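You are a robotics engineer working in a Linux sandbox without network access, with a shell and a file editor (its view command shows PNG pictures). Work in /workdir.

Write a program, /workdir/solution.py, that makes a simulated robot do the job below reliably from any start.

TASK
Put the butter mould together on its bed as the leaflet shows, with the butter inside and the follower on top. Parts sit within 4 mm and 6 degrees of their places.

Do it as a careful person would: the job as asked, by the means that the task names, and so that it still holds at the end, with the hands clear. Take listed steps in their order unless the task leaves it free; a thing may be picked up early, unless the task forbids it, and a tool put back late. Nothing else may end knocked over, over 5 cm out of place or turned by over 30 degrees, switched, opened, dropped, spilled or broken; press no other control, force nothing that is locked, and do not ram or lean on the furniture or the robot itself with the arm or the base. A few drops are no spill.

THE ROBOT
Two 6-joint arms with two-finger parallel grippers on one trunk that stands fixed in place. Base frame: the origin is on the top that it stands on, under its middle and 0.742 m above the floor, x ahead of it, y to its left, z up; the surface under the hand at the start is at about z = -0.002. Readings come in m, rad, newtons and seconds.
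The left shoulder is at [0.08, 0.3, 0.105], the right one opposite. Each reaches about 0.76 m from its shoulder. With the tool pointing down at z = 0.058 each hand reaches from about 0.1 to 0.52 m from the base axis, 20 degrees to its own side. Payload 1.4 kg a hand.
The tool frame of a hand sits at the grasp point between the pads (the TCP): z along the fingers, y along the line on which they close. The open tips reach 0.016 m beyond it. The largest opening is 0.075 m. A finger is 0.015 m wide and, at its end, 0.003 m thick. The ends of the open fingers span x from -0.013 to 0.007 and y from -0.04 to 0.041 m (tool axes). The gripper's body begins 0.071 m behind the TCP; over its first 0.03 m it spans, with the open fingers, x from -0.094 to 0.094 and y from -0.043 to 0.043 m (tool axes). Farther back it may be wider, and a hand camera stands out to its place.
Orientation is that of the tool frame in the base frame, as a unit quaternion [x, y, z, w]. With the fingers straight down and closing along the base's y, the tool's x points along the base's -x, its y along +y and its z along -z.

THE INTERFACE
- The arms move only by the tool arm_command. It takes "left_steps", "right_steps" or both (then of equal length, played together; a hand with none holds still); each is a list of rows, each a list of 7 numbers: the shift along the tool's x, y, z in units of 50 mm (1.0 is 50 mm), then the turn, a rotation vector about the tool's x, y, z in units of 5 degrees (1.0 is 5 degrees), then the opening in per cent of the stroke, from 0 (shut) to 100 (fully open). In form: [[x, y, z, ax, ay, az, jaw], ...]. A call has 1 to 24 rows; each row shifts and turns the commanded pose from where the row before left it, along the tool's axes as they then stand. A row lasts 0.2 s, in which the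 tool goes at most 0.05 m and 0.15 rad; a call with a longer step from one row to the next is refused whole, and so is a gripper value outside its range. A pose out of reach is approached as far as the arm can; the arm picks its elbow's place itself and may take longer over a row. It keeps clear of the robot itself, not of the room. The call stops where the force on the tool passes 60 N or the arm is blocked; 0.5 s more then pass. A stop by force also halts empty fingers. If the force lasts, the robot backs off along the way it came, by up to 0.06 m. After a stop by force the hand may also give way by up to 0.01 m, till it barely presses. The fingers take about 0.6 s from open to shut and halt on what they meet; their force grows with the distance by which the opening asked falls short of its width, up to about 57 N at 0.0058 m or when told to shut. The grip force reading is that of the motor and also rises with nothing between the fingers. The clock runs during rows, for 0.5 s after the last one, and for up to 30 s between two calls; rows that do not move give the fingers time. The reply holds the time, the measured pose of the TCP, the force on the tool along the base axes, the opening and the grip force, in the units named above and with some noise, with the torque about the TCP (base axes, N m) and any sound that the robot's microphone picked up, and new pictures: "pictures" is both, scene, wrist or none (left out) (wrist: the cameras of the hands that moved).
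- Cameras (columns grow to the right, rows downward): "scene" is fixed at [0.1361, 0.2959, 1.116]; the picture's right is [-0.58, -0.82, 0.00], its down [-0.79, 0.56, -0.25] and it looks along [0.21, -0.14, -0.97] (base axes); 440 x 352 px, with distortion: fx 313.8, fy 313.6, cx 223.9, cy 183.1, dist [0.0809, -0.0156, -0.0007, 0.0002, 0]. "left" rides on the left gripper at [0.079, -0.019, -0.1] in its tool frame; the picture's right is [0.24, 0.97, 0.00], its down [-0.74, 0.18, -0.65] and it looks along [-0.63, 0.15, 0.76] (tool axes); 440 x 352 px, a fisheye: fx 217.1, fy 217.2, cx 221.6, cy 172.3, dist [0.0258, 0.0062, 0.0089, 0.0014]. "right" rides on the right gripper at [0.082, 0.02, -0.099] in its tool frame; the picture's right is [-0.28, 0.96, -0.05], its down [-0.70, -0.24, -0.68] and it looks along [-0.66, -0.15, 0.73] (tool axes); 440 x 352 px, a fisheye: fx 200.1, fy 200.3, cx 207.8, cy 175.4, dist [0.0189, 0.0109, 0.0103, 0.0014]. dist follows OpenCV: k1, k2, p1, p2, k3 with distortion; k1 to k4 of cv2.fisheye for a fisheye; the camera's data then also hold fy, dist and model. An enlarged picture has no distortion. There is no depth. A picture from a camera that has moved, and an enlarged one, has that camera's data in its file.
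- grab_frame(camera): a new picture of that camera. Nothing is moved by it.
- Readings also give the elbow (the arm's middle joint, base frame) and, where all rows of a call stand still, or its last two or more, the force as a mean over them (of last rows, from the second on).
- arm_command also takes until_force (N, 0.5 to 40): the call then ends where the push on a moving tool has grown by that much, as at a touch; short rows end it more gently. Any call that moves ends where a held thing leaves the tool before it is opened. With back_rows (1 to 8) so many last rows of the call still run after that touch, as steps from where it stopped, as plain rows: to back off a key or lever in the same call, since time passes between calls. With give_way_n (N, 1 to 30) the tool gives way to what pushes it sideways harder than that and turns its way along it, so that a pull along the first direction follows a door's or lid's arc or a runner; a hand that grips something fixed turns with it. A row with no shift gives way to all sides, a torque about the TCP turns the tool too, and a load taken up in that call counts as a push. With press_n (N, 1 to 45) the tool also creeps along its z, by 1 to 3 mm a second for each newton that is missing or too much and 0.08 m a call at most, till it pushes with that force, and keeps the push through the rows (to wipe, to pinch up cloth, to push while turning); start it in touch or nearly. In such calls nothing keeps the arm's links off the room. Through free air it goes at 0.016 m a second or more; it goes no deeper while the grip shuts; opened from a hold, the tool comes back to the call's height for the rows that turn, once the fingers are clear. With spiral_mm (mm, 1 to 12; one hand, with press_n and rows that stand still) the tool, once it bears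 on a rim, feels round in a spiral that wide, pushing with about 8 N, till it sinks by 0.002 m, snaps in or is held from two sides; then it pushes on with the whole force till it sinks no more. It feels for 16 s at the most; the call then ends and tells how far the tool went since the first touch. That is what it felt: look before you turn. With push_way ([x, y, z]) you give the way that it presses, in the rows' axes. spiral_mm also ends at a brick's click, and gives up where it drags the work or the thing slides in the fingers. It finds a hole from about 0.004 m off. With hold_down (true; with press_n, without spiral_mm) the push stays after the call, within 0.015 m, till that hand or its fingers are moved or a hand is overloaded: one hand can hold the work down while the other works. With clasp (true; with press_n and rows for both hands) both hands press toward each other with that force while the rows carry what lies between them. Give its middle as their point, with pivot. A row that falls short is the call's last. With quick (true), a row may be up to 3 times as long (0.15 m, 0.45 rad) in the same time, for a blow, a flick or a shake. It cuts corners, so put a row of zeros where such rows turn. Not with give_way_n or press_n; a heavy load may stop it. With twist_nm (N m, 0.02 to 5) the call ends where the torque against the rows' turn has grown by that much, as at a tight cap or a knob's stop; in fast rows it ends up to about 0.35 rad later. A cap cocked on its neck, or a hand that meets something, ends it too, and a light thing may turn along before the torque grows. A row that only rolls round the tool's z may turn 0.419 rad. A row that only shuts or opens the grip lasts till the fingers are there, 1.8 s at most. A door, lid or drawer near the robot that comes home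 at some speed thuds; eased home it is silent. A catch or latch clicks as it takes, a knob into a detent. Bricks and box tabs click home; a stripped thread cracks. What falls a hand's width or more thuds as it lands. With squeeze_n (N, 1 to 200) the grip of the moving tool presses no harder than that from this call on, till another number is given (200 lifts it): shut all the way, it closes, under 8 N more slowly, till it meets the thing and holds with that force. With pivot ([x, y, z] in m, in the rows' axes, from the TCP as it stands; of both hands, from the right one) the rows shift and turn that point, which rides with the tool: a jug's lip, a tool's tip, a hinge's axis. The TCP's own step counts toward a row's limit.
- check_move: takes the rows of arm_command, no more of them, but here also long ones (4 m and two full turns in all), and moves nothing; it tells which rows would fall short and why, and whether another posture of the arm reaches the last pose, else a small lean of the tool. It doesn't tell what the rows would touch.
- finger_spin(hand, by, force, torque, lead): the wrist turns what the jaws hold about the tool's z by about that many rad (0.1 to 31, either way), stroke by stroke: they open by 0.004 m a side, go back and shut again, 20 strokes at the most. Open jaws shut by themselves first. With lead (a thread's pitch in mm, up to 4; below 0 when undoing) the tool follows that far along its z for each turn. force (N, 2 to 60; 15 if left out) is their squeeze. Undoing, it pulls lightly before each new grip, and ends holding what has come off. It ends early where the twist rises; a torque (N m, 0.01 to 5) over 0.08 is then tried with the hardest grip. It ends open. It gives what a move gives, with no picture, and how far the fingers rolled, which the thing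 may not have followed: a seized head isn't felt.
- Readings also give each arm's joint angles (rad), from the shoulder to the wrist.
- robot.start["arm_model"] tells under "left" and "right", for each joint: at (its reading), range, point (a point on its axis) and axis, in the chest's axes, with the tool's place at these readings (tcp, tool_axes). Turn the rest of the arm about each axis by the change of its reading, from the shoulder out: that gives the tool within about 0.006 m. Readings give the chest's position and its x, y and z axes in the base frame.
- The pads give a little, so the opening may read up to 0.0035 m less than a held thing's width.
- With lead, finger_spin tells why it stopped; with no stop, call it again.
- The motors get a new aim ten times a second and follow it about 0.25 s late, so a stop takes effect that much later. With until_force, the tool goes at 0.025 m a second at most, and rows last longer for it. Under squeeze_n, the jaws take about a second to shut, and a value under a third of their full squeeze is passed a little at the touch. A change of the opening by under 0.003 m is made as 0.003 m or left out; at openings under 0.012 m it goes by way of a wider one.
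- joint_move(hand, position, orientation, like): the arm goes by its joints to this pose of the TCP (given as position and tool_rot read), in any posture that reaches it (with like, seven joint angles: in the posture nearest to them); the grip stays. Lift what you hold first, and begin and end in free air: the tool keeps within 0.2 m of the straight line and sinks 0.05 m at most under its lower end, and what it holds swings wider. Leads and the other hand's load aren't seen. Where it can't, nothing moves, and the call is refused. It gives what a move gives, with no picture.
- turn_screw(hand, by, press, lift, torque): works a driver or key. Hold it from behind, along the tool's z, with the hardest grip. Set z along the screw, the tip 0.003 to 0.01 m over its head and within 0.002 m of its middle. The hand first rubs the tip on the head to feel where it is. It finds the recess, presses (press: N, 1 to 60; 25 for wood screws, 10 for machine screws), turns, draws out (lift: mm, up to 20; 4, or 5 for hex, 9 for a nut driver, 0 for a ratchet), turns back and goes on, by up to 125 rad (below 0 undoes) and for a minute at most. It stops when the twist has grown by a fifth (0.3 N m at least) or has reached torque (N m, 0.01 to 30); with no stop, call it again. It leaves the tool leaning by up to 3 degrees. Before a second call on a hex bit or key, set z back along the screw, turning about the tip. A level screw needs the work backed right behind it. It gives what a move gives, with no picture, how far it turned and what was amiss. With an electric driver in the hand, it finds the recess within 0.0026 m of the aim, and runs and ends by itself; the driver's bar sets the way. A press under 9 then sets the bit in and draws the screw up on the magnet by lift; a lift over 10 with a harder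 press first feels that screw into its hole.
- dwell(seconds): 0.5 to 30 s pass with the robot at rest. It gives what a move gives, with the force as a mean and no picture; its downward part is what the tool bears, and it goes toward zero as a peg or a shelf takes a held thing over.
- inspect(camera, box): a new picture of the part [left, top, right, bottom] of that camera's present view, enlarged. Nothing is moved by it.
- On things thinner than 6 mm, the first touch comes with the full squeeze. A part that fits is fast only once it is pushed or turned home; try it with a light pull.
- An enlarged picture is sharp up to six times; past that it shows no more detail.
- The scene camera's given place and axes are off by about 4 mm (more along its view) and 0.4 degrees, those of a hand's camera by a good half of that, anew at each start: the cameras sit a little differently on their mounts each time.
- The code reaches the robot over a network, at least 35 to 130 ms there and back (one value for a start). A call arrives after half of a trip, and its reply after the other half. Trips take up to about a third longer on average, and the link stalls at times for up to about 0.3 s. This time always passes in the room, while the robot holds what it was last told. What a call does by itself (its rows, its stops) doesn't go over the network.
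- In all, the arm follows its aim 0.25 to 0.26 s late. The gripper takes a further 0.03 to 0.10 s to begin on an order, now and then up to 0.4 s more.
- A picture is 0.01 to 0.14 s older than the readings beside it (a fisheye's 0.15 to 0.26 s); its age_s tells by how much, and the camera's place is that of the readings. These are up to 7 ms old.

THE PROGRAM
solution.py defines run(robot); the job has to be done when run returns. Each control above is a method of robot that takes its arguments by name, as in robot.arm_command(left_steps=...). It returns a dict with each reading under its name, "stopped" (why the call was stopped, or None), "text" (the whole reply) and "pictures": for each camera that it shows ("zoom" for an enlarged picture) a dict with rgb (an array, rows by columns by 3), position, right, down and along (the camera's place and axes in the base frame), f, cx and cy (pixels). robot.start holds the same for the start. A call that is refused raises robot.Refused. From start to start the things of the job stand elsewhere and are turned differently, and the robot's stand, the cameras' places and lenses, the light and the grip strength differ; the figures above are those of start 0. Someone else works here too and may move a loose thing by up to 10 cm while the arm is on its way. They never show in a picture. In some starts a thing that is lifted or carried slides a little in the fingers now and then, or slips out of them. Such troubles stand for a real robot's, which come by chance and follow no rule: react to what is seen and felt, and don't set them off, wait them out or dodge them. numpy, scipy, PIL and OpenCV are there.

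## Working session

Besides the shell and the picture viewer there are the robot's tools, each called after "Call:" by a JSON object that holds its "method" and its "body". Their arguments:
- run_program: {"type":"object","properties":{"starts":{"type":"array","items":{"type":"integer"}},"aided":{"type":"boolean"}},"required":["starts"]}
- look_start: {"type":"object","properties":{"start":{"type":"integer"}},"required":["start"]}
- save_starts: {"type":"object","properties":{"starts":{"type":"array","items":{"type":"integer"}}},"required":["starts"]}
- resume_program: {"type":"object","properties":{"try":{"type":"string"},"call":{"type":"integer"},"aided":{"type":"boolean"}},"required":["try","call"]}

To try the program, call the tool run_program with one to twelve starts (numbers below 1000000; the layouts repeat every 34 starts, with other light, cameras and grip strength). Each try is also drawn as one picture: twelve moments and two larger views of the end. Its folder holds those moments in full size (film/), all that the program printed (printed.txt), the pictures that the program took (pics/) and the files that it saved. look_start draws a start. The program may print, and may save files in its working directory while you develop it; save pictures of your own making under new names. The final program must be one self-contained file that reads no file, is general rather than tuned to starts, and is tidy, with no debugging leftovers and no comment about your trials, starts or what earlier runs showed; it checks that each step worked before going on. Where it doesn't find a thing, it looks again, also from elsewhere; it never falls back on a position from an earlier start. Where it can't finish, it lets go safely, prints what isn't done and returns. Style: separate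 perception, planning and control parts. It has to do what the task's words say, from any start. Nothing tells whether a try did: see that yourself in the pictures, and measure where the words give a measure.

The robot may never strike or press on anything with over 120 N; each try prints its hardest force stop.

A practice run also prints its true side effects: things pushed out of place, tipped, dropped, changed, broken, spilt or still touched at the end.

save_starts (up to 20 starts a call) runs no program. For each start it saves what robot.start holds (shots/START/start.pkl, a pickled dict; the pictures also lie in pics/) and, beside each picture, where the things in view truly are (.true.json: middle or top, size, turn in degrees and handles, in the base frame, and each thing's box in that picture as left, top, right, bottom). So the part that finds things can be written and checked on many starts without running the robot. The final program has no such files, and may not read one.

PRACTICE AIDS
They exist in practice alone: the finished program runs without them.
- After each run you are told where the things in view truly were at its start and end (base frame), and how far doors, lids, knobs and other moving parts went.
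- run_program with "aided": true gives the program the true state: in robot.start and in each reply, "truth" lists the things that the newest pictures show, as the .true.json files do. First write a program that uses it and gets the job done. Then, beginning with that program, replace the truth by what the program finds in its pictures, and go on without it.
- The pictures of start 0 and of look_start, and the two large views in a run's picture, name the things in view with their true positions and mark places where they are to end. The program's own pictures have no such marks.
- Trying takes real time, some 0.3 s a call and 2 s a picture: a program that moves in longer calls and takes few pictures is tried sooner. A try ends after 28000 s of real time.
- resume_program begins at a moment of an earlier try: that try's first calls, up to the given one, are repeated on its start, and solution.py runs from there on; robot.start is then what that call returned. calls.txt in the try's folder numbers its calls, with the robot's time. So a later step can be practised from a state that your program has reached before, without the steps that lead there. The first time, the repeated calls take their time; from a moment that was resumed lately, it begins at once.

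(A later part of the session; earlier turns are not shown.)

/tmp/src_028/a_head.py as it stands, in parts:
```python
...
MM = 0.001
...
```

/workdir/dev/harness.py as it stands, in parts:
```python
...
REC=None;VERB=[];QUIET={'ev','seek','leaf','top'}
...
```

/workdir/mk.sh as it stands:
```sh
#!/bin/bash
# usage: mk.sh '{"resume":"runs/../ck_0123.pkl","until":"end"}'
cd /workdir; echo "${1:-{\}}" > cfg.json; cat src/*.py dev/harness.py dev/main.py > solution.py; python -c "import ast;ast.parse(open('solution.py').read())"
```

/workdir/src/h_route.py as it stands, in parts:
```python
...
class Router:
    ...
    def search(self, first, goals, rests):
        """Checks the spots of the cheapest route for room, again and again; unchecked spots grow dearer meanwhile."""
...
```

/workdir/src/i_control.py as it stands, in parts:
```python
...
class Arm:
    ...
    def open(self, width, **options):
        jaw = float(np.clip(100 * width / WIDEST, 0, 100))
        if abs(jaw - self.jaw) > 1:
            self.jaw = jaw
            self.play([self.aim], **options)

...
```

```bash
cd /workdir && for r in 031_start343 032_start343 033_start343 034_start343 035_start343 036_start343 037_start343 038_start365 039_start343 041_start351 042_start343 043_start343 044_start343; do echo == $r; grep -E " SQ " runs/$r/log.txt | cut -d' ' -f4- | cut -c1-330 | head -$([ $r = 038_start365 ] && echo 32 || echo 5); done; grep -h " SQ " runs/045*/log.txt | cut -c1-700
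```

```text
== 031_start343
== 032_start343
i4 | LEFT | 2.4>1.8/3.6 1.8/3.4 | 3.1>1.4/1.9 6.2>1.4/2.4 9.3>1.4/2.7 12.4>1.4/2.3 15.5>1.4/3.0 1.4/2.1 | 0.1>1.0/1.8 LEFT | 0.8>2.5/0.0 3.9>5.2/1.0 7.0>6.6/2.5 LEFT | 0.5>-0.4/0.1 3.6>2.6/0.0 6.7>5.7/0.1 9.8>9.5/0.1 12.9>12.1/2.5 LEFT | 1.4>0.9/0.0 4.5>3.8/0.1 7.6>6.8/0.0 10.7>9.8/0.2 13.8>12.2/2.8 12.2/2.4
i4+0 | 1.0>2.6/0.0 4.1>5.7/0.1 7.2>8.6/0.0 10.3>11.3/1.1 LEFT | 1.6>2.6/0.1 4.7>3.6/0.0 7.8>6.6/0.0 10.9>9.5/0.1 14.0>13.7/0.1 15.9/3.9 | 0.4>2.0/0.1 3.5>5.0/0.1 6.6>6.0/0.1 9.7>9.0/0.1 12.8>12.1/0.0 16.7/5.7 | 0.8>-0.2/0.1 3.9>2.6/0.1 7.0>8.6/0.1 10.1>8.6/0.1 13.2>12.6/0.0 17.0/8.1 | 0.1>1.0/0.0 3.2>4.1/0.0 6.3>7.9/0.0 9.4>11.0
i5 | 1.0>2.5/0.0 4.1>5.5/0.0 7.2>8.6/0.0 10.3>11.4/0.0 13.4>14.3/0.3 14.3/0.2 | 2.7>2.6/0.1 5.8>6.6/0.2 8.9>9.5/0.0 12.0>12.6/0.0 15.1>15.3/1.5 15.3/1.7 | 0.6>1.5/0.1 3.7>2.6/0.0 6.8>5.7/0.1 9.9>8.6/0.2 13.0>14.5/0.3 14.5/0.1 | 1.6>1.5/0.0 4.7>4.6/0.1 7.8>8.6/0.0 10.9>11.6/0.0 14.0>14.5/0.5 14.5/1.1 | 2.3>2.6/0.1 5.4>5.7/0.1 8.5
== 033_start343
preset3+off 1.0/3 2.0/4 2.0/4 2.0/4 1.7/5 1.8/4 1.8/4 2.0/4 (2)4.6/20 3.9/4 4.6/6 3.9/3 t 2.15
reset3 4.6/6 3.9/4 4.6/6 3.9/4 4.1/4 3.9/3 4.1/4 3.9/4 4.1/4 4.1/4 3.9/4 4.1/3 t 2.30
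preset5+off 3.6/5 3.9/3 4.1/4 4.6/5 3.3/4 3.9/4 4.6/5 3.8/4 3.3/6 3.8/4 4.6/6 3.9/4 t 2.15
reset5 4.1/4 4.1/4 4.1/4 3.9/4 4.1/4 3.9/4 4.1/4 4.1/4 4.1/4 4.1/5 3.8/4 4.1/3 t 2.25
== 034_start343
pat3 1.8/4.1 2.2/5.4 2.2/4.9 2.3/4.9 1.7/3.5 (3)5.0/7.2 4.6/5.4 3.4/2.2 (5)5.2/7.0 4.9/4.9 3.8/2.3 5.0/4.0 4.4/4.8 4.7/3.8 4.6/3.7 4.6/2.9 (5)6.5/6.4 5.4/1.7 5.7/2.6 6.2/2.9 t 4.10
pat4 (7)7.1/8.3 (6)8.1/7.5 7.8/6.2 7.4/5.2 5.8/3.0 7.4/4.8 7.8/6.2 7.6/6.4 5.7/2.7 (8)8.9/7.7 7.9/3.6 8.4/6.0 8.2/7.7 8.1/5.0 7.9/4.9 9.5/7.6 7.8/5.6 8.4/3.7 8.7/5.4 8.6/4.5 t 4.70
== 035_start343
| LEFT | LEFT | 5.8>6.6/5.3 5.5 | LEFT | LEFT | 8.0>9.2/5.1 5.5 | LEFT | 8.0>9.0/5.3 4.8 | LEFT | LEFT | LEFT | LEFT | 14.4>14.6/1.0 LEFT | 16.0>16.9/7.0 6.4 | 14.4>14.6/0.9 LEFT | LEFT | 14.9>14.6/1.1 LEFT | 0.1 | 0.1 | 0.1 | 0.0 | 0.1 | 0.0 | 0.0 | 0.5 | 0.1 | 0.2 | 0.1 | 0.1 | 0.1
== 036_start343
3 5 | LEFT | 1.5/3.4 | 2.3/4.7 | 1.5/3.5 | 1.5/4.5 | 2.3/4.8 | 2.6/7.0 | 2.2/5.3 | 2.5/6.4 | LEFT | 2.5/5.7 | 2.6/6.7 | 1.5/4.7 | 2.2/4.8 | 1.4/2.9 | 2.2/4.0 | 1.8/5.5 | 1.8/4.2 | 2.0/5.1 | 2.5/5.5 | 2.2/5.3 | 1.5/3.8 | 2.3/5.3 | 1.7/3.5
3.50 5 | 1.4/4.3 | 1.7/3.7 | LEFT | 4.9/0.1 | 3.9/0.1 | 4.9/0.0 | 3.9/0.0 | 3.9/0.5 | 3.8/0.0 | 3.8/0.0 | 4.7/0.1 | 4.7/0.2 | 2.8/0.1 | 4.7/0.1 | 3.8/0.0 | 2.8/0.1 | 2.8/0.3 | 2.6/0.0 | 4.6/0.2 | 4.6/0.1 | 4.6/0.0 | 4.6/0.1 | 4.6/0.1 | 3.6/0.2
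4 4 | 3.6/0.1 | 3.4/0.1 | 4.6/0.0 | 3.4/0.1 | 3.3/0.1 | 4.2/0.1 | 4.2/0.0 | 3.1/0.1 | 4.2/0.1 | 4.2/0.1 | 4.2/0.0 | 4.2/1.0 | 5.0/0.1 | 5.0/0.2 | 5.0/0.1 | 3.1/0.0 | 4.1/0.0 | 5.0/0.0 | 4.1/0.2 | 5.0/0.1 | 4.1/0.0 | 5.0/0.0 | 3.0/0.2 | 4.1/0.1
4.50 5 | 5.0/0.1 | 5.0/0.0 | 5.0/0.0 | 5.8/0.7 | 5.5/1.4 | 3.3/0.0 | 4.2/0.0 | 4.2/0.0 | 4.1/0.2 | 5.0/0.1 | 3.1/0.1 | 5.8/0.6 | 5.7/1.0 | 3.6/0.1 | 3.6/0.0 | 3.6/0.0 | 5.4/0.9 | 5.4/0.1 | 5.4/0.3 | 4.4/0.0 | 5.2/1.2 | 3.1/0.1 | 3.9/0.0 | 5.7/0.2
== 037_start343
1 4 | 2.3/5.0 | 2.6/6.7 | 1.2/1.9 | 2.6/6.1 | 1.0/2.6 | 2.6/5.9 | 3.1/10.1 | 3.4/8.9 | 2.0/5.3 | 1.8/4.0 | 1.4/2.6 | 2.2/4.6 | 0.7/2.0 | 1.2/2.6 | 2.6/6.3 | 2.5/4.7 | 1.4/3.9 | 2.0/4.4 | 1.4/2.6 | 2.3/5.0 | 1.4/3.3 | 3.3/8.9 | 2.0/4.4 | 2.0/3.8 | 0.6/2.9 | 1.8/3.7 | 1.7/3.9 | 4.4/5.0
3 4 | 4.1/6.0 | 3.4/2.6 | 4.7/6.3 | 4.6/5.8 | 5.8/18.0 5.0/5.2 | 7.1/6.8 | 5.2/2.9 | 6.2/4.4 | 5.0/3.7 | 5.4/3.5 | 5.7/3.8 | 5.4/2.5 | 5.5/5.6 | 6.3/5.7 | 6.6/6.7 | 6.3/5.5 | 7.4/0.7 | 10.8/6.2 | 11.6/20.8 10.6/5.7 | 10.0/3.9 | 9.2/4.2 | 9.4/3.0 | 9.8/3.4 | 11.0/6.7 | 9.5/5.8 | 9.4/4.1 | 10.2/4.3 | 10.3/4.4
1 5 | 9.2/4.8 | 11.1/0.0 | 15.0/4.1 | 15.1/5.1 | 14.6/2.8 15.3/0.1 | 19.4/0.1 | 22.6/6.1 | 22.3/5.9 | 21.0/6.3 | 21.4/0.2 | 24.2/7.9 | 24.2/5.2 | 22.6/3.4 | 23.8/5.2 | 24.2/6.6 | 25.0/6.8 | 23.3/6.1 | 24.2/6.0 | 25.0/0.5 | 26.2/3.9 | 25.2/5.1 | 26.6/6.9 | 26.6/0.7 | 28.2/3.5 | 27.9/7.0 | 28.1/3.0 | 28.7/6.0 30.8/43.3 | 29.4/8.1
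== 038_start365
200 0.70 70.0: 0.0 0.0 0.0 0.0 0.0 0.0 up 0.0 0.0
200 1.10 70.0: 0.0 0.0 0.0 0.0 0.0 0.0 up 0.0 0.0
200 1.40 70.0: 0.0 0.0 0.0 0.0 0.0 0.0 up 0.0 0.0
200 1.70 70.0: 0.0 0.0 0.0 0.0 0.0 0.0 up 0.0 0.0
200 2.00 70.0: 3.0 2.9 3.1 3.0 2.9 3.1 up -3.1 -2.9
200 2.40 70.0: 3.0 2.9 3.1 3.0 2.9 3.1 up -3.1 -2.9
200 2.80 70.0: 3.0 2.9 3.1 3.0 2.9 3.1 up -3.1 -2.9
200 3.20 70.0: 3.0 2.9 3.1 3.0 2.9 3.1 up -3.1 -2.9
200 3.60 70.0: 3.9 4.2 3.9 4.0 4.0 3.9 up -3.9 -4.0
200 4.20 70.0: 3.9 4.2 3.9 4.0 4.0 3.9 up -3.9 -4.0
200 5 70.0: 5.0 5.1 4.8 5.1 5.0 5.0 up -5.0 -5.0
200 6.50 70.0: 5.9 6.1 6.0 5.9 6.1 6.0 up -7.0 -6.0
4 0.70 70.0: 0.0 0.0 0.0 0.0 0.0 0.0 up 0.0 0.0
4 1.10 70.0: 0.0 0.0 0.0 0.0 0.0 0.0 up 0.0 0.0
4 1.40 70.0: 3.0 2.9 1.1 3.1 2.8 3.1 up 0.0 0.0
4 1.70 70.0: 3.0 2.9 3.1 3.0 2.9 1.1 up 0.0 0.0
4 2.00 70.0: 1.1 2.8 3.1 3.1 0.0 0.0 up -2.0 -3.1
4 2.40 70.0: 3.0 2.9 3.1 3.0 2.9 4.2 up -3.1 -3.1
4 2.80 70.0: 3.0 4.0 4.0 3.0 3.1 3.9 up -3.0 -3.1
4 3.20 70.0: 3.0 2.9 4.2 2.8 3.1 3.1 up -3.1 -3.1
4 3.60 70.0: 3.0 2.9 3.1 3.0 2.9 3.1 up -4.0 -3.9
4 4.20 70.0: 5.9 6.0 6.1 3.4 5.8 3.0 up -3.9 -4.2
4 5 69.8: 6.1 5.9 6.0 5.7 4.2 5.7 up -4.8 -5.1
4 6.50 70.0: 6.8 5.8 6.8 5.8 5.9 6.1 up -6.1 -6.8
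1 69.8: 1.20/54.7/0 2.40/36.7/0 3.60/18.7/0 4.70/0.0/41 5.90/0.0/41 7.00/0.0/41 8.20/0.0/42 9.30/0.0/41 10.50/0.0/41 11.70/0.0/41 12.80/0.0/42 14.00/0.0/41 15.10/0.0/41 16.30/0.0/41
1 68.2: 1.60/47.2/0 2.80/29.2/0 4.00/11.2/0 5.10/0.0/6 6.30/0.0/7 7.40/0.0/7 8.60/0.0/6 9.70/0.0/7 10.90/0.0/7 12.00/0.0/7 13.20/0.0/6 14.30/0.0/6 15.50/0.0/6 16.70/0.0/7
2 70.4: 1.20/52.4/0 2.40/37.3/0 3.60/19.3/0 4.70/0.0/26 5.80/0.0/27 7.00/0.0/27 8.10/0.0/27 9.30/0.0/26 10.40/0.0/26 11.60/0.0/26 12.80/0.0/27 13.90/0.0/26 15.10/0.0/26 16.20/0.0/27
2 68.2: 1.30/52.6/0 2.50/35.3/0 3.60/17.3/0 4.80/0.0/4 5.90/0.0/4 7.10/0.0/4 8.20/0.0/4 9.40/0.0/4 10.50/0.0/4 11.70/0.0/4 12.80/0.0/5 14.00/0.0/4 15.10/0.0/4 16.30/0.0/4
4 69.7: 1.30/57.8/0 2.40/41.9/0 3.60/24.7/0 4.70/2.7/0 5.90/0.0/45 7.00/0.0/46 8.20/0.0/45 9.30/0.0/45 10.50/0.0/46 11.60/0.0/45 12.80/0.0/45 13.90/0.0/46 15.10/0.0/46 16.30/0.0/45
4 68.9: 1.30/54.0/0 2.40/36.0/0 3.60/18.0/0 4.70/0.2/0 5.90/0.2/0 7.00/0.2/0 8.20/0.2/0 9.30/0.2/0 10.50/0.2/0 11.60/0.2/0 12.80/0.2/0 13.90/0.2/0 15.10/0.2/0 16.20/0.2/0
7 69.5: 1.40/51.5/0 2.50/34.2/0 3.70/18.5/0 4.80/0.0/46 6.00/0.0/45 7.10/0.0/45 8.30/0.0/46 9.40/0.0/45 10.60/0.0/46 11.70/0.0/45 12.90/0.0/45 14.00/0.0/46 15.20/0.0/45 16.30/0.0/46
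7 69.5: 0.70/59.9/0 1.90/41.9/0 3.00/23.9/0 4.20/6.8/0 5.40/0.0/0 6.50/0.0/0 7.70/0.0/0 8.80/0.0/0 9.90/0.0/0 11.10/0.0/0 12.20/0.0/0 13.40/0.0/0 14.60/0.0/0 15.70/0.0/0
== 039_start343
1.64 3 | LEFT | 2.5/5.6 | LEFT | 2.6/5.8 | LEFT | 2.6/6.6 | 2.3/4.6 | 2.3/5.0 | LEFT | 2.2/4.2
1.64 5 | LEFT | 2.5/5.5 | LEFT | LEFT | LEFT | LEFT | LEFT | LEFT | LEFT | 2.3/5.4
1.64 12 | LEFT | 2.5/5.6 | LEFT | LEFT | LEFT | 2.5/5.0 | 2.5/5.0 | 2.3/5.2 | LEFT | 1.4/2.8
2.64 3 | LEFT | 3.1/8.9 | LEFT | 3.1/8.3 | LEFT | 3.1/8.5 | LEFT | 3.1/7.8 | 3.1/10.2 | LEFT
2.64 5 | 2.0/5.0 | 2.2/4.9 | LEFT | LEFT | 2.0/5.7 | 2.2/4.8 | LEFT | 2.2/4.3 | LEFT | LEFT
== 041_start351
0.15 3 | 0.0/0.8@1.3 0.0/0.1 0.0/0.6@0.8 0.0/0.3 | 0.0/0.0@1.3 0.0/0.6 0.0/0.0@0.8 0.0/0.3 | 0.0/0.2@1.3 0.0/0.1 0.0/0.1@0.8 0.0/0.0
1.15 3 | 2.6/4.6@0.8 2.3/5.2 2.6/4.9@0.8 2.6/4.9 | 1.2/2.0@0.8 1.2/1.8 1.2/1.6@0.8 1.2/1.7 | 0.9/1.8@1.3 0.9/1.1 0.9/1.4@0.8 0.9/1.1 | 2.3/5.1@0.8 2.3/4.4 2.3/4.4@0.8 2.3/4.6 | 1.2/2.2@1.4 1.2/1.8 1.2/1.6@0.8 1.2/1.4 | 0.9/1.7@0.8 0.9/1.4 0.9/1.5@0.8 0.9/1.2
1.15 8 | 2.3/5.2@0.8 2.3/4.7 2.3/4.9@0.8 2.3/5.0 | 1.2/1.3@0.8 1.2/2.0 1.2/1.5@0.8 1.2/2.0 | 0.9/1.3@0.8 0.9/1.3 0.9/1.5@0.8 0.9/1.5 | 1.2/0.0@1.7 1.2/0.0 1.2/0.0@0.9 1.2/0.0
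2.15 3 | 2.1/0.0@0.8 2.1/0.1 2.1/0.0@0.8 2.1/0.1 | 2.1/0.1@1.3 2.1/0.1 2.1/0.3@0.8 2.1/0.2 | 2.1/0.0@1.3 2.1/0.1 2.1/0.1@0.8 2.1/0.1 | 2.1/0.0@1.3 2.1/0.0 2.1/0.0@0.8 2.1/0.1 | 2.1/0.1@0.9 2.1/0.1 2.1/0.1@0.8 2.1/0.1 | 2.1/0.0@1.3 2.1/0.0 2.1/0.0@0.8 2.1/0.1 | 2.1/0.1@1.4 2.1/0.0 2.1/0.0@0.9 2.1/0.1 | 2.1/0.1@1.3 2.1/0.1 2.1/0.0
== 042_start343
2.10 2 | 1.7> 1.0/3 | 2.0> 2.2/4 | 2.2> 1.2/4 | 2.2> 2.2/5 | 2.2> 1.4/4 | 2.3> 2.3/5 | 2.3> 1.4/4 | 2.3> 1.7/3 | 1.7> 1.0/3 | 2.2> 2.2/4 | 2.2> 1.5/3 | 1.7> 1.0/2 | 2.2> 1.4/4 | 2.3> 1.5/3 | 1.7> 1.0/3 | 2.0> 1.4/2 | 2.3> again -0.1/2 | 1.8> 1.4/4 | 2.3> 1.5/4 | 2.5> 1.8/3 | 1.8> 1.0/3 | 2.2> 2.2/4
2.10 4 | 2.2> 1.4/3 | 2.3> 1.8/4 | 1.8> 3.4/7 2.2/3 | 2.2> 3.4/6 W55.0 | 2.7> 1.6/4 | 2.5> 1.9/4 | 1.9> 1.4/3 | 2.4> 1.9/3 | 1.7> 0.9/4 | 1.9> 6.5/16 5.6/3 W51.0 | 1.7> 1.9/4 | 1.9> 1.4/3 | 2.4> 1.1/5 | 2.0> 1.4/3 | 2.4> 1.7/4 | 1.7> 1.2/2 | 2.2> 1.7/0 W47.3 | 1.9> 2.3/3 | 2.3> 2.7/4 | 1.7> 3.1/6 | 2.2> 1.4/4 | 2.3> 3.5/0 W42.9
1.30 1 | 1.5> 1.1/2 | 1.1> 0.8/1 | 0.8> 0.7/1 | 1.6> 1.8/4 | 0.8> 0.3/3 | 1.3> 1.6/3 | 1.8> 1.1/2 | 1.1> 1.6/3 | 1.6> 1.0/3 | 1.0> 1.5/3 | 1.5> 1.1/2 | 1.1> 0.7/2 | 1.8> 0.8/5 | 0.8> 1.3/3 | 1.3> 1.6/3 | 1.8> 1.8/4
1.30 3 | 0.8> 0.3/2 | 1.5> 1.6/4 | 1.8> 1.9/4 | 1.0> 2.3/7 1.9/0 W40.6 | 1.4> 0.9/7 | 0.9> 2.4/0 W37.7 | 1.7> 2.7/0 W34.3 | 1.2> 0.7/2 | 1.7> 0.5/5 | 1.7> 1.7/5 | 1.7> 1.7/5 | 1.7> 1.2/2 | 1.2> 0.7/6 1.8/9 | 1.2> 3.1/5 | 1.2> 3.3/4 W33.4 | 0.8> 2.7/6
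== 043_start343
1.20 1 | 1.7> 1.0/2.8 s1 | 1.0> 0.9/1.5 s0 | 0.7> 0.4/1.1 s1 | 0.9> 0.7/1.5 s0 | 0.6> 1.2/2.2 s-0 | 1.0> 1.5/3.0 s-0 | 1.5> 1.0/1.6 s1 | 0.9> 0.7/1.5 s-0 | 0.7> 0.6/0.9 s1 | 1.4> 0.9/2.0 s0 | 0.9> 0.6/1.6 s0 | 1.5> 1.8/3.8 s1 | 0.7> 0.6/1.3 s10 | 1.4> 1.5/3.6 s-0
1.60 1 | 1.7> 1.8/3.9 | 1.8> again -0.2/0.9 | 1.7> 1.2/2.8 | 1.2> 0.9/1.6 | 1.8> again -1.4/1.3 | 1.7> 1.0/3.3 | 2.0> 1.4/3.0 | 1.4> 1.0/2.0 | 1.0> 0.6/2.2 | 1.7> 1.0/2.3 | 1.0> 0.7/2.0 | 1.7> 1.8/3.3 | 1.8> again -0.4/1.3 | 1.7> 1.2/2.6 | 1.2> 4.6 3.9/5.2 W54.4 | 1.4> 1.3/1.9 | 2.2> 1.4/3.6 | 1.4> 1.1/1.7 | 2.1> 1.6/3.2 | 1.6> 
2.00 1 | 2.1> 1.6/3.2 | 1.6> 1.3/1.9 | 2.2> again -0.0/0.7 | 2.1> 1.4/1.9 | 2.6> again -0.6/1.4 | 2.2> 0.2/0.9 | 2.1> 1.6/2.4 | 1.6> 1.3/1.4 | 2.2> 1.4/3.7 | 2.4> 1.8/2.8 | 1.8> 1.3/2.5 | 2.2> again -0.0/1.2 | 2.1> again -1.1/0.9 | 1.9> 1.4/2.8 | 2.4> 1.8/2.9 | 1.8> 1.4/1.4 | 2.2> again -1.0/1.2 | 2.1> again -0.2/0.8 | 1.9> 1.4 
== 044_start343
2.10 2.50 | 1.6> 1.8/4 | 1.8> 1.4/2 | 2.3> 2.3/5 | 2.4> L 3.0/8 | 2.0> L 1.8/5 | 2.0> 1.4/3 | 2.4> 1.8/4 | 1.8> 1.4/3 | 2.1> 1.8/0 W50.7 | 2.0> 2.1/5 | 2.2> 1.4/3 | 2.5> L 2.4/6 | 2.3> L 2.4/0 W46.6 | 1.6> 1.3/1 | 2.4> 2.0/3 | 1.9> 1.6/2 | 2.6> 2.3/7 | 2.2> 2.4/5 | 2.6> 2.0/3 | 1.9> 1.6/2 | 1.6> 1.0/4 | 1.9> 1.6/3 | 2.6> 2.8/5 |
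2.10 4 | 2.1> 1.8/2 | 1.8> 1.7/1 | 1.6> 1.3/0 W34.2 | 2.2> 1.6/4 | 2.3> 0.8/6 | 1.8> 1.1/4 | 2.2> 1.6/3 | 2.5> 1.7/4 | 1.7> L 0.3/6 | 2.3> 2.2/6 | 2.2> 1.6/4 | 2.5> 2.4/8 | 2.3> L 2.8/14 | 2.2> 2.0/0 W31.5 | 1.9> L 1.4/2 | 2.3> 1.6/1 | 1.5> 2.5/1 | 2.5> 3.0/2 | 2.0> 2.7/1 | 1.9> 2.5/1 | 2.7> 1.4/0 W30.2 | 2.5> 2.5/6 | 2.5> 2.4/6
324 625 SQ | 6>2/2 24>15/4 16>10/2 20>14/3 24>17/4 | 8>76/4 DENT5.5 25>-1/2 18>-5/2 17>7/5 17>7/5 | 7>7/4 17>8/5 18>-5/2 15>7/4 17>7/4 | 5>7/4 17>7/4 17>7/4 17>-5/2 15>7/4 | again 5>15/8 25>-9/2 21>-3/2 17>7/4 17>7/4 | 7>10/4 20>11/4 21>-1/2 18>11/5 21>-1/1 | 9>10/4 21>-1/1 18>10/4 20>11/4 21>11/5 | 12>13/4 23>13/4 23>0/1 20>11/4 21>11/4 | again 12>-11/2 again 18>18/10 21>-1/2 18>8/4 18>8/4 | 9>13/3 23>15/4 15>15/4 15>10/2 20>13/4 | 13>15/4 15>10/3 20>18/5 18>18/4 17>18/5 | 7>3/2 13>8/2 18>18/5 18>11/4 21>24/7 | 13>5/4 15>-8/2 21>-1/2 18>8/5 18>8/5 | 9>11/3 21>15/4 15>18/4 17>18/4 17>18/5 | 7>3/1 13>10/2 20>19/5 18>18/5 18>11/3 | 12>15/4 15>11/2 21>15/4 13>10/2 20>15/4 | 13>-9/2 21>13/6 23>2
319 621 SQ | 8>40/18 22>27/2 DENT1.6 20>15/4 15>11/2 20>13/4 | 13>17/4 17>11/3 22>17/3 17>11/3 22>17/3 | 6>2/2 22>1/2 20>13/4 24>17/5 17>17/4 | 8>58/18 DENT2.0 19>18/2 16>21/3 21>25/4 14>63/5 DENT3.9 | 9>4/3 24>-2/2 18>9/5 18>9/4 18>11/4 | 11>13/5 24>15/5 24>15/5 15>15/5 15>9/3 | 9>6/2 15>7/3 18>11/3 22>25/3 20>13/4 | 13>9/2 18>13/4 22>-2/2 18>13/3 22>15/4 | 15>7/4 18>9/4 18>-3/2 16>36/20 18>15/2 | 15>13/1 22>16/2 16>15/1 24>25/5 15>18/3 | 9>15/2 15>13/2 24>18/2 18>15/2 24>18/3 | 9>27/6 16>15/2 24>25/5 15>13/1 22>16/2 | 7>4/2 24>16/4 16>13/1 24>25/5 15>13/1 | 13>27/6 18>15/2 15>13/2 22>16/2 16>13/2 | 13>16/3 16>13/2 22>16/3 16>15/2 15>13/1 | 13>31/7 22>16/2 16>15/2 15>20/3 20>15/3 | 6>13/2 2
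320 619 SQ | 8>14/2 24>18/2 18>15/2 15>19/3 19>15/2 | 15>20/3 20>16/2 16>20/3 20>24/4 22>18/3 | 8>52/6 DENT2.7 15>18/3 18>11/2 21>15/2 15>11/2 | 11>9/1 18>13/2 23>23/5 23>17/2 17>11/2 | 11>13/3 13>18/4 18>21/4 19>13/3 24>17/3 | 7>12/3 22>22/5 22>22/4 22>15/3 15>18/4 | 7>40/6 DENT1.5 15>10/2 20>21/5 21>21/4 21>15/4 | 4>22/5 24>16/4 16>19/4 19>20/4 20>15/3 | 4>31/7 21>22/4 24>18/3 16>21/4 21>14/2 | 14>19/4 19>14/3 14>19/3 19>21/4 21>15/3 | 4>12/2 22>18/2 16>13/2 24>18/3 18>14/2 | 14>18/3 18>14/2 14>19/3 19>15/2 15>12/2 | 12>18/3 16>20/4 20>15/2 15>12/2 22>16/3 | 6>26/5 16>12/2 22>24/4 14>10/2 21>16/3 | 6>13/1 24>24/5 14>9/2 19>13/3 24>18/3 | 8>26/5 16>12/2 22>18/2 16>13/2 14>10/2 | 10>15/2 15>
```

```bash
cd /workdir && sed -n '841,853p' runs/052_start379/calls.txt | cut -c1-260; echo; sed -n '70,82p' runs/044_start343/calls.txt | cut -c1-260;  echo; sed -n '70,78p' runs/045_start343/calls.txt | cut -c1-260; sed -n 1,30p dev/harness.py | cut -c1-220
```

```text
841 1044.2 s inspect
842 1044.4 s inspect
843 1046.7 s arm_command
844 1047.7 s arm_command
845 1048.8 s arm_command
846 1050.2 s arm_command
847 1051.1 s arm_command
848 1051.9 s arm_command
849 1053.4 s arm_command
850 1054.8 s arm_command
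851 1056.2 s arm_command
852 1057.8 s arm_command
853 1058.0 s grab_frame

70 75.0 s arm_command
71 76.4 s arm_command
72 77.7 s arm_command
73 78.9 s arm_command
74 79.8 s arm_command
75 80.8 s arm_command
76 82.1 s arm_command
77 83.1 s arm_command
78 84.2 s arm_command
79 85.2 s arm_command
80 86.1 s arm_command
81 87.5 s arm_command
82 88.3 s arm_command

70 81.8 s arm_command
71 82.8 s arm_command
72 83.9 s arm_command
73 87.2 s arm_command
74 88.3 s arm_command
75 90.7 s arm_command
76 91.6 s arm_command
77 93.9 s arm_command
78 94.9 s arm_command

# ---------------- dev harness ----------------
import glob, pickle, time, os, json, io, traceback, zlib
np.set_printoptions(precision=2,suppress=True,linewidth=200)
_KITS={}
class _P(pickle.Pickler):
    def persistent_id(s,o):
        if isinstance(o,type) and globals().get(o.__name__) is o and o.__name__ not in('Rotation','ConvexHull'): return ('cls',o.__name__)
        if isinstance(o,Rec): return ('robot',)
        if s.kit is not None:
            if o is s.kit: return ('kit',float(o.scale))
            if isinstance(o,Shape):
                for k,v in s.kit.shapes.items():
                    if v is o: return ('shape',float(s.kit.scale),k)
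    def reducer_override(s,o):
        if isinstance(o,Picture):
            d={k:v for k,v in o.__dict__.items() if k not in('smooth','ground')}
            return (_PicMaker,(),d)
        return NotImplemented
class _PicMaker:
    def __setstate__(s,d):
        s.__dict__.update(d);s.smooth=cv2.GaussianBlur(s.rgb.astype(np.uint16)<<8,(0,0),0.7);s.__class__=Picture
class _U(pickle.Unpickler):
    def persistent_load(s,p):
        if p[0]=='cls': return globals()[p[1]]
        if p[0]=='robot': return REC
        if p[1] not in _KITS: _KITS[p[1]]=Kit(p[1])
        return _KITS[p[1]] if p[0]=='kit' else _KITS[p[1]].shapes[p[2]]
def save(path,o,kit=None):
    b=io.BytesIO();p=_P(b);p.kit=kit;p.dump(o);open(path,'wb').write(zlib.compress(b.getvalue(),1))
```

```bash
cd /workdir && for r in 039_start343 039_start351 039_start365 040_start351 041_start351; do echo == $r; grep -E " SQ " runs/$r/log.txt | cut -d' ' -f4- | cut -c1-230 | head -9; done; grep STOPPED runs/039_start343/log.txt | cut -c1-150 | head -3; sed -n 30,75p dev/harness.py | cut -c1-260; cat dev/main.py
```

```text
== 039_start343
1.64 3 | LEFT | 2.5/5.6 | LEFT | 2.6/5.8 | LEFT | 2.6/6.6 | 2.3/4.6 | 2.3/5.0 | LEFT | 2.2/4.2
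1.64 5 | LEFT | 2.5/5.5 | LEFT | LEFT | LEFT | LEFT | LEFT | LEFT | LEFT | 2.3/5.4
1.64 12 | LEFT | 2.5/5.6 | LEFT | LEFT | LEFT | 2.5/5.0 | 2.5/5.0 | 2.3/5.2 | LEFT | 1.4/2.8
2.64 3 | LEFT | 3.1/8.9 | LEFT | 3.1/8.3 | LEFT | 3.1/8.5 | LEFT | 3.1/7.8 | 3.1/10.2 | LEFT
2.64 5 | 2.0/5.0 | 2.2/4.9 | LEFT | LEFT | 2.0/5.7 | 2.2/4.8 | LEFT | 2.2/4.3 | LEFT | LEFT
2.64 12 | 2.2/4.5 | 2.2/4.4 | LEFT | 2.0/4.9 | 2.0/6.2 | 2.2/4.6 | LEFT | 2.0/4.8 | 2.0/5.5 | 2.2/4.9
3.64 5 | LEFT | LEFT | LEFT | 3.0/5.7 | LEFT | 3.0/5.1
== 039_start351
2.15 3 | 1.6/2.9 | 1.9/3.8 | LEFT | 1.9/3.0 | LEFT | LEFT | LEFT | 1.9/3.5 | LEFT | 1.6/2.6
2.15 5 | 2.7/5.5 | 1.9/3.6 | LEFT | 2.7/6.2 | LEFT | 1.9/3.9 | LEFT | 1.9/3.2 | LEFT | 1.9/3.4
2.15 12 | LEFT | LEFT | LEFT | LEFT | 1.9/3.7 | LEFT | LEFT | 1.9/3.9 | LEFT | LEFT
3.15 3 | LEFT | 3.0/6.6 | 3.3/0.1 | 3.3/0.3 | 3.0/0.3 | 3.0/0.6 | 3.0/0.3 | 2.7/0.1 | 3.0/0.0 | 3.0/0.0
3.15 5 | 3.0/0.0 | 3.0/0.2 | 3.0/0.0 | 3.0/0.3 | 3.0/0.0 | 3.0/0.1 | 3.0/0.0 | 3.0/0.2 | 3.0/0.1 | 3.0/0.5
3.15 12 | 3.0/0.0 | 3.0/0.1 | 3.0/0.0 | 3.0/0.0 | 3.0/0.1 | 3.0/0.1 | 3.0/0.0 | 3.0/0.1 | 3.0/0.0 | 3.0/0.1
4.15 5 | 3.9/0.0 | 3.9/0.2 | 3.9/0.0 | 3.9/0.0 | 3.9/0.1 | 3.9/0.0
== 039_start365
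1.82 3 | 2.6/5.4 | 2.7/5.0 | 2.6/5.3 | 2.7/5.8 | LEFT | 1.7/0.1 | 1.7/0.0 | 1.7/0.0 | 1.7/0.0 | 1.7/0.2
1.82 5 | 1.7/0.0 | 1.7/0.1 | 1.7/0.0 | 1.7/0.0 | 1.7/0.1 | 1.7/0.3 | 1.7/0.0 | 1.7/0.2 | 1.7/0.0 | 1.7/0.1
1.82 12 | 1.7/0.0 | 1.7/0.1 | 1.7/0.1 | 1.7/0.1 | 1.7/0.1 | 1.7/0.0 | 1.7/0.1 | 1.7/0.1 | 1.7/0.2 | 1.7/0.0
2.82 3 | 2.6/0.0 | 2.6/0.0 | 2.6/0.1 | 2.6/0.0 | 2.6/0.0 | 2.6/0.2 | 2.6/0.0 | 2.6/0.1 | 2.6/0.0 | 2.6/0.1
2.82 5 | 2.6/0.1 | 2.6/0.1 | 2.6/0.0 | 2.6/0.0 | 2.6/0.1 | 2.6/0.0 | 2.6/0.1 | 2.6/0.0 | 2.6/0.0 | 2.6/0.2
2.82 12 | 2.6/0.1 | 2.6/0.0 | 2.6/0.1 | 2.6/0.0 | 2.6/0.3 | 2.6/0.0 | 2.6/0.0 | 2.6/0.0 | 2.6/0.0 | 2.6/0.0
3.82 5 | 3.6/0.1 | 3.6/0.0 | 3.6/0.1 | 3.6/0.1 | 3.6/0.0 | 3.6/0.2
== 040_start351
[stopped text every row is in reach truth pictures] every row is in reach
[stopped text taken truth pictures] taken
[stopped text 3.51 times; it has an f, cx and cy of its own truth pictures] 3.51 times; it has an f, cx and cy of its own
time: 60.6 ; left_position: [0.3217, 0.5195, 0.0356] ; left_tool_rot: [-0.459, 0.884, 0.039, 0.076] ; left_wrist_force: [-0.4, -0.3, 1.7] ; left_mean force: [-0.4, -0.05, 0.35] ; left_torque: [-0.03, -0.04, 0.02] ; left_grip_width
== 041_start351
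0.15 3 | 0.0/0.8@1.3 0.0/0.1 0.0/0.6@0.8 0.0/0.3 | 0.0/0.0@1.3 0.0/0.6 0.0/0.0@0.8 0.0/0.3 | 0.0/0.2@1.3 0.0/0.1 0.0/0.1@0.8 0.0/0.0
1.15 3 | 2.6/4.6@0.8 2.3/5.2 2.6/4.9@0.8 2.6/4.9 | 1.2/2.0@0.8 1.2/1.8 1.2/1.6@0.8 1.2/1.7 | 0.9/1.8@1.3 0.9/1.1 0.9/1.4@0.8 0.9/1.1 | 2.3/5.1@0.8 2.3/4.4 2.3/4.4@0.8 2.3/4.6 | 1.2/2.2@1.4 1.2/1.8 1.2/1.6@0.8 1.2/1.4 | 0.9/1.7@0.8
1.15 8 | 2.3/5.2@0.8 2.3/4.7 2.3/4.9@0.8 2.3/5.0 | 1.2/1.3@0.8 1.2/2.0 1.2/1.5@0.8 1.2/2.0 | 0.9/1.3@0.8 0.9/1.3 0.9/1.5@0.8 0.9/1.5 | 1.2/0.0@1.7 1.2/0.0 1.2/0.0@0.9 1.2/0.0
2.15 3 | 2.1/0.0@0.8 2.1/0.1 2.1/0.0@0.8 2.1/0.1 | 2.1/0.1@1.3 2.1/0.1 2.1/0.3@0.8 2.1/0.2 | 2.1/0.0@1.3 2.1/0.1 2.1/0.1@0.8 2.1/0.1 | 2.1/0.0@1.3 2.1/0.0 2.1/0.0@0.8 2.1/0.1 | 2.1/0.1@0.9 2.1/0.1 2.1/0.1@0.8 2.1/0.1 | 2.1/0.0@1.3
62 134 STOPPED stopped in row 2 (left hand): the held thing left the tool; the commanded pose is now the measured one
70 142 STOPPED stopped in row 2 (left hand): the held thing left the tool; the commanded pose is now the measured one
78 151 STOPPED stopped in row 2 (left hand): the held thing left the tool; the commanded pose is now the measured one
    b=io.BytesIO();p=_P(b);p.kit=kit;p.dump(o);open(path,'wb').write(zlib.compress(b.getvalue(),1))
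Hands.butter_slips=0;Hands.butter_lack=0.0;Limb.setbacks=[];Scene.facings={};Kinematics.offsets=np.zeros(6);Shape.hue=Hue(WHITE)
def restore(path):
    o=_U(io.BytesIO(zlib.decompress(open(path,'rb').read()))).load();S=o[0] if isinstance(o,tuple) else getattr(o,'scene',None)
    if isinstance(S,Scene):
        for a,b in zip(S.cameras.stand,robot_stand()): a.shape=b.shape
    return o
class Rec:
    def __init__(s,robot,n=0):
        s.r=robot;s.start=robot.start;s.Refused=robot.Refused;s.n=n;s.t=robot.start.get('time',0);s.t0=time.time();s.log=open('log.txt','w',buffering=1);s.truths=[(0,robot.start.get('truth'))];s.k=0;s.wait=0
    def __getattr__(s,name):
        f=getattr(s.r,name)
        def call(**k):
            t=time.time();r=f(**k);s.n+=1;s.wait+=time.time()-t;s.t=r.get('time',s.t);s.last=r
            if r.get('truth'): s.truths.append((s.n,r['truth']))
            if r.get('stopped'): debug('STOPPED',r['stopped'])
            if name=='arm_command' and any(w in r['text'] for w in ('short','reach','clear')): debug('TEXT',*[l for l in r['text'].split('\n') if any(w in l for w in ('short','reach','clear'))])
            for key in r:
                if 'sound' in key and r[key]: debug('SOUND',r[key])
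            return r
        return call
REC=None;VERB=[];QUIET={'ev','seek','leaf','top'}
def fmt(x):
    if isinstance(x,(float,np.floating)): return '%.2f'%x
    if isinstance(x,np.ndarray) and x.shape==(4,4): return '<%s>'%' '.join('%.1f'%v for v in [*x[:3,3]/MM,*rotvec(x)/DEG])
    if isinstance(x,(np.ndarray,tuple,list)): return '['+' '.join(fmt(v) for v in x)+']'
    return str(x)
def md(t): return np.asarray(t)/np.array([MM]*3+[DEG]*3)
def debug(tag,*a):
    if REC is None:
        if tag in VERB or 'all' in VERB: print(tag,*map(fmt,a))
    elif tag not in QUIET: print(REC.n,'%.0f'%(time.time()-REC.t0),tag,*map(fmt,a),file=REC.log)
def debug_save(tag,o,kit):
    if REC is not None: save('%s_%04d.pkl'%(tag,REC.n),o,kit)
def _cal_state(s,d):
    s.__dict__.update(d)
    if 'lessons' in d: return
    s.lessons={};k=0
    for i,((q,lin,*_),rows) in enumerate(zip(d['seen'],d['rows'])):
        v=d['values'][k:k+len(rows)];k+=len(rows);read=s.kin.forward(q);J=s.kin.jacobian(q)
        unitp=J*np.array([0,1,1.5,4,4,4])*2*DEG*(read[2,:3]@J[:3]);load=(lin[:,12:18]*unitp).sum()/(unitp**2).sum()
        u,R=s.features(read,load)
        if len(rows): s.lessons[i]=np.column_stack([R[:len(rows),:6],rows@R[:,6:],v-rows@u])
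    s.digest()
Calibration.__setstate__=_cal_state
def report(job):
    S=job.scene;o=[]
    for p in S.bodies:
        seat,out=job.mould.entered(p)
        if seat is not None: a,g=job.mould.offset(p,seat);o.append('%s %.1f/%.1f'%(p.kind[:3],norm(a)/MM,g/DEG))
    debug('END',S.bed.local,S.kit.scale,*o)
def run(robot):
    global REC
    cfg=json.load(open('/workdir/cfg.json'))
    REC=robot=Rec(robot)
    try:
        if cfg.get('resume'):
            job=restore(glob.glob('/workdir/'+cfg['resume'])[0]);REC.n=int(cfg['resume'][-8:-4])
        else:
            job=Job(robot)
            if not cfg.get("nosurvey"): job.hands.survey()
        if cfg.get('hook'): exec(open('/workdir/dev/'+cfg['hook']).read(),dict(globals(),job=job,cfg=cfg))
        for _ in range(cfg.get('steps',job.MOST_STEPS)):
            debug_save('ck',job,job.scene.kit)
            if cfg.get('until')=='survey' and not (job.scene.missing() and job.looks>0): break
            if cfg.get('until','survey')!='survey' and cfg['until'] not in job.mould.undone(): break
            if REC.n>cfg.get('cap',2200): debug('FAIL','cap');break
            if not job.attempt(): break
    except Exception as e:
        debug('FAIL',traceback.format_exc());print(REC.n,repr(e))
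    json.dump(REC.truths,open('truth.json','w'))
    job.finish()
    if job.scene.bed: report(job)
    debug('TIME','real %.0f wait %.0f sim %.0f'%(time.time()-REC.t0,REC.wait,REC.t))
```

```bash
cd /workdir && cat > /tmp/p.py <<'EOF'
import glob,re,collections,numpy as np
R=[]
for f in sorted(glob.glob('runs/04[235]_*/log.txt')):
    for l in open(f):
        if ' SQ ' not in l: continue
        parts=l.split(' SQ ')[1].split('|');h=parts[0].split()
        if '045' in f:
            for m in re.finditer(r'(\d+)>(-?\d+)/(\d+)( DENT([\d.]+))?',l): R.append((f[5:17],2,int(m[1])/10,int(m[2])/10,float(m[3]),bool(m[4])))
            continue
        for p in parts[1:]:
            m=re.search(r'(-?[\d.]+)>.*?(-?[\d.]+)/([\d.]+)',p)
            if m: R.append((f[5:17],float(h[1]),float(m[1]),float(m[2]),float(m[3]),'W' in p))
            if m and 'W' in p and float(h[1])==1: print(f[5:17],p.strip())
for sq in sorted({r[1] for r in R}):
    for lo in np.arange(0,3.2,.4):
        S=[r for r in R if r[1]==sq and lo-1e-6<=r[2]<lo+.4-1e-6]
        if S: F=[r[4] for r in S if not r[5]] or [0];print(sq,'%.1f'%lo,len(S),'dents',sum(r[5] for r in S),'F',np.percentile(F,[10,50,90]).round(1))
EOF
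python /tmp/p.py; cat dev/h_lift.py; grep -h " SQ " runs/047*/log.txt runs/048*/log.txt | cut -c1-420 | head -8
```

```text
043_start343 1.2> 4.6 3.9/5.2 W54.4
043_start343 1.9> 1.4 2.1/0.3 W50.3
043_start343 2.0> 3.1/3.2 W44.9
043_start356 1.1> 9.6/1.6 W39.1
043_start356 1.1> 25.0/1.8 W14.9
043_start356 0.8> 1.3/0.9 W4.1
043_start365 0.9> 0.8/0.5 W50.8
043_start365 2.0> 6.6 7.4/6.5 W40.9
043_start365 2.5> 1.7/2.9 W37.8
043_start371 1.6> 5.0/7.0 W49.6
043_start371 1.2> 3.8/1.6 W46.0
043_start371 1.2> 2.0/2.9 W42.6
043_start371 2.2> 1.3 1.8/3.0 W39.9
043_start371 1.7> 3.7 4.1/3.0 W35.0
043_start371 1.9> 1.5/3.0 W33.7
1.0 0.4 7 dents 0 F [1.  2.  2.9]
1.0 0.8 49 dents 4 F [1.  2.  3.4]
1.0 1.2 45 dents 3 F [1.6 2.4 3.8]
1.0 1.6 84 dents 4 F [1.9 3.  4. ]
1.0 2.0 62 dents 3 F [0.9 2.9 3.8]
1.0 2.4 13 dents 1 F [1.5 3.2 4.8]
2.0 0.4 21 dents 1 F [1.9 4.  5.2]
2.0 0.8 20 dents 3 F [1.6 3.  5.4]
2.0 1.2 74 dents 3 F [2. 3. 6.]
2.0 1.6 117 dents 0 F [2. 3. 5.]
2.0 2.0 110 dents 2 F [2. 3. 5.]
2.0 2.4 32 dents 1 F [2. 4. 5.]
3.0 0.8 7 dents 4 F [2.8 6.  6.8]
3.0 1.2 15 dents 1 F [2.3 4.  5.7]
3.0 1.6 10 dents 1 F [2. 3. 5.]
4.0 1.6 14 dents 1 F [2.2 3.  5.6]
4.0 2.0 20 dents 3 F [3.6 4.  5. ]
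4.0 2.4 10 dents 0 F [3.  4.  5.2]
H=job.hands;S=job.scene
p=S.of_kind('butter')[0];leg=job.planner.carry(p,job.mould.ways_in(p));limb=leg.limb;arm=H.arms[limb];w=leg.width/MM;h=limb.hand
op=lambda: REC.last[h+'_grip_width']/MM
F=lambda: REC.last[h+'_finger_force']
def mk(d,more):
    def pinch(width):
        global o
        arm.open(width+(6-d)*MM,squeeze_n=200);arm.play([arm.aim]*2);o=['d',d,'more',more,'w',w,'pre',op()]
        arm.shut(2);o+=['op',op(),F()]
        if more:
            arm.play([arm.aim]*5,squeeze_n=more);o+=['then',op(),F()]
    return pinch
for k in range(cfg['n']):
    d,more=cfg['v'][k%len(cfg['v'])];arm.pinch=mk(d,more)
    while not H.grasp(leg): pass
    z0=REC.last[h+'_wrist_force'][2];T=limb.tool;limb.take(p);g0=p.local.copy()
    try:
        arm.glide(shift(z=.018)@T);o+=['up',op(),F(),'fz',REC.last[h+'_wrist_force'][2]-z0]
        arm.play([arm.aim]*20);o+=['wait',op(),F()]
        H.locate(p,limb);sl=md(twist_between(inverse(g0),inverse(p.local)));o+=['slide',sl[2],sl[4]]
        arm.glide(shift(z=max(-sl[2],0)*MM)@T)
    except Trouble as e: o+=['LEFT',str(e)[:20]]
    debug('LIFT',*o)
    limb.let_go();arm.open(WIDEST);arm.glide(T@shift(z=-.05));p.local=T@inverse(leg.grip);H.locate(p,limb)
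```

```bash
cd /workdir && cat > dev/h_air.py <<'EOF'
import random
D=[]
def cmd(x,move=0,**k):
    r=REC.arm_command(left_steps=[[0,0,move,0,0,0,100*x/75]],**k);return [r['time'],r['left_grip_width']/MM,r['left_finger_force']]
def dw(s):
    r=REC.dwell(seconds=s);return [r['time'],r['left_grip_width']/MM,r['left_finger_force']]
a=cmd(58,squeeze_n=200);a=dw(.5)
for k in range(200):
    s=(-1)**k;b=cmd(56.5-1.5*s,.02*s);c=dw(.5);D.append(('pos',a,b,c));a=c
for k in range(120):
    cmd(70,squeeze_n=200);a=dw(.5);b=cmd(0,.02*(-1)**k,squeeze_n=2);o=[a,b]
    for j in range(3):
        s=.5+random.random()*.2;o.append(dw(s)+[s])
    D.append(('sq',*o))
json.dump(D,open('air.json','w'));print(REC.last['text'][:200])
EOF
./mk.sh '{"nosurvey":1,"steps":0,"hook":"h_air.py"}'
```

```text
(no output)
```

Call:
{"method": "run_program", "body": {"starts": [379,343], "aided": true}}

```text
start 379: the program ran to its end; ended at 1343 s after 1122 calls; force stops 0; side effects: none; picture: runs/053_start379/film.png
truly, at the start (base frame, m): long mould side middle [0.5, -0.03, 0.03], turned -84.0 degrees; short mould end middle [0.431, 0.019, 0.025], turned 96.0 degrees; tie bar middle [0.477, -0.229, 0.003], turned 50.0 degrees; brass pin middle [0.16, -0.122, -0.002], turned -118.0 degrees; long mould side middle [0.551, -0.025, 0.03], turned -84.0 degrees; short mould end middle [0.443, -0.092, 0.025], turned 96.0 degrees; tie bar middle [0.406, -0.312, 0.003], turned -106.0 degrees; brass pin middle [0.191, -0.313, -0.002], turned 164.0 degrees; butter pat middle [0.233, 0.228, 0.014], turned -22.0 degrees; knobbed follower middle [0.14, 0.022, 0.018], turned 79.0 degrees; marble slab middle [0.387, 0.192, -0.005], turned -70.0 degrees; butter mould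 leaflet middle [0.633, 0.335, 0.113], turned -93.0 degrees; pin holder middle [0.151, -0.174, 0.007], turned -66.0 degrees; board holder middle [0.494, -0.03, 0.0], turned -84.0 degrees; buttermilk jug middle [0.707, -0.498, 0.096], turned 117.0 degrees
truly, at the end (base frame, m): long mould side middle [0.5, -0.03, 0.03], turned -84.0 degrees; short mould end middle [0.431, 0.019, 0.025], turned 96.0 degrees; tie bar middle [0.477, -0.229, 0.003], turned 50.0 degrees; brass pin middle [0.16, -0.122, -0.002], turned -118.0 degrees; long mould side middle [0.551, -0.025, 0.03], turned -84.0 degrees; short mould end middle [0.443, -0.092, 0.025], turned 96.0 degrees; tie bar middle [0.406, -0.312, 0.003], turned -106.0 degrees; brass pin middle [0.191, -0.313, -0.002], turned 164.0 degrees; butter pat middle [0.233, 0.228, 0.014], turned -22.0 degrees; knobbed follower middle [0.14, 0.022, 0.018], turned 79.0 degrees; marble slab middle [0.387, 0.192, -0.005], turned -70.0 degrees; butter mould leaflet middle [0.633, 0.335, 0.113], turned -93.0 degrees; pin holder middle [0.151, -0.174, 0.007], turned -66.0 degrees; board holder middle [0.494, -0.03, 0.0], turned -84.0 degrees; buttermilk jug middle [0.707, -0.498, 0.096], turned 117.0 degrees
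time: 1342.6
left_position: [0.3977, 0.296, 0.116]
left_tool_rot: [0.002, 1.0, -0.003, -0.006]
left_wrist_force: [0.0, 0.1, 0.3]
left_mean force: [0.08, 0.13, 0.15]
left_torque: [0.03, 0.03, 0.0]
left
Not in place: side, end, bar, pin, butter, follower.

start 343: the program ran to its end; ended at 1236 s after 1122 calls; force stops 0; side effects: none; picture: runs/053_start343/film.png
truly, at the start (base frame, m): long mould side middle [0.465, 0.093, 0.032], turned -98.0 degrees; short mould end middle [0.409, 0.159, 0.028], turned -98.0 degrees; tie bar middle [0.395, -0.252, 0.005], turned -83.0 degrees; brass pin middle [0.397, -0.158, -0.001], turned 79.0 degrees; long mould side middle [0.518, 0.086, 0.032], turned -98.0 degrees; short mould end middle [0.393, 0.044, 0.028], turned 82.0 degrees; tie bar middle [0.422, -0.079, 0.005], turned 75.0 degrees; brass pin middle [0.249, -0.069, -0.001], turned 73.0 degrees; butter pat middle [0.448, 0.305, 0.024], turned -100.0 degrees; knobbed follower middle [0.308, 0.368, 0.02], turned -72.0 degrees; marble slab middle [0.427, 0.369, -0.004], turned -100.0 degrees; buttermilk jug middle [0.542, -0.431, 0.097], turned 55.0 degrees; board holder middle [0.459, 0.094, 0.002], turned -98.0 degrees; butter mould leaflet middle [0.722, 0.387, 0.123], turned -99.0 degrees; pin holder middle [0.123, -0.028, 0.015], turned -104.0 degrees
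truly, at the end (base frame, m): long mould side middle [0.465, 0.093, 0.032], turned -98.0 degrees; short mould end middle [0.409, 0.159, 0.028], turned -98.0 degrees; tie bar middle [0.395, -0.252, 0.005], turned -83.0 degrees; brass pin middle [0.397, -0.158, -0.001], turned 79.0 degrees; long mould side middle [0.518, 0.086, 0.032], turned -98.0 degrees; short mould end middle [0.393, 0.044, 0.028], turned 82.0 degrees; tie bar middle [0.422, -0.079, 0.005], turned 75.0 degrees; brass pin middle [0.249, -0.069, -0.001], turned 73.0 degrees; butter pat middle [0.448, 0.305, 0.024], turned -100.0 degrees; knobbed follower middle [0.308, 0.368, 0.02], turned -72.0 degrees; marble slab middle [0.427, 0.369, -0.004], turned -100.0 degrees; buttermilk jug middle [0.542, -0.431, 0.097], turned 55.0 degrees; board holder middle [0.459, 0.094, 0.002], turned -98.0 degrees; butter mould leaflet middle [0.722, 0.387, 0.123], turned -99.0 degrees; pin holder middle [0.123, -0.028, 0.015], turned -104.0 degrees
time: 1236.5
left_position: [0.3973, 0.2963, 0.1071]
left_tool_rot: [0.001, 1.0, -0.002, -0.008]
left_wrist_force: [-0.6, -0.4, -0.3]
left_mean force: [-0.45, 0.01, -0.28]
left_torque: [0.03, -0.01, 0
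Not in place: side, end, bar, pin, butter, follower.
```

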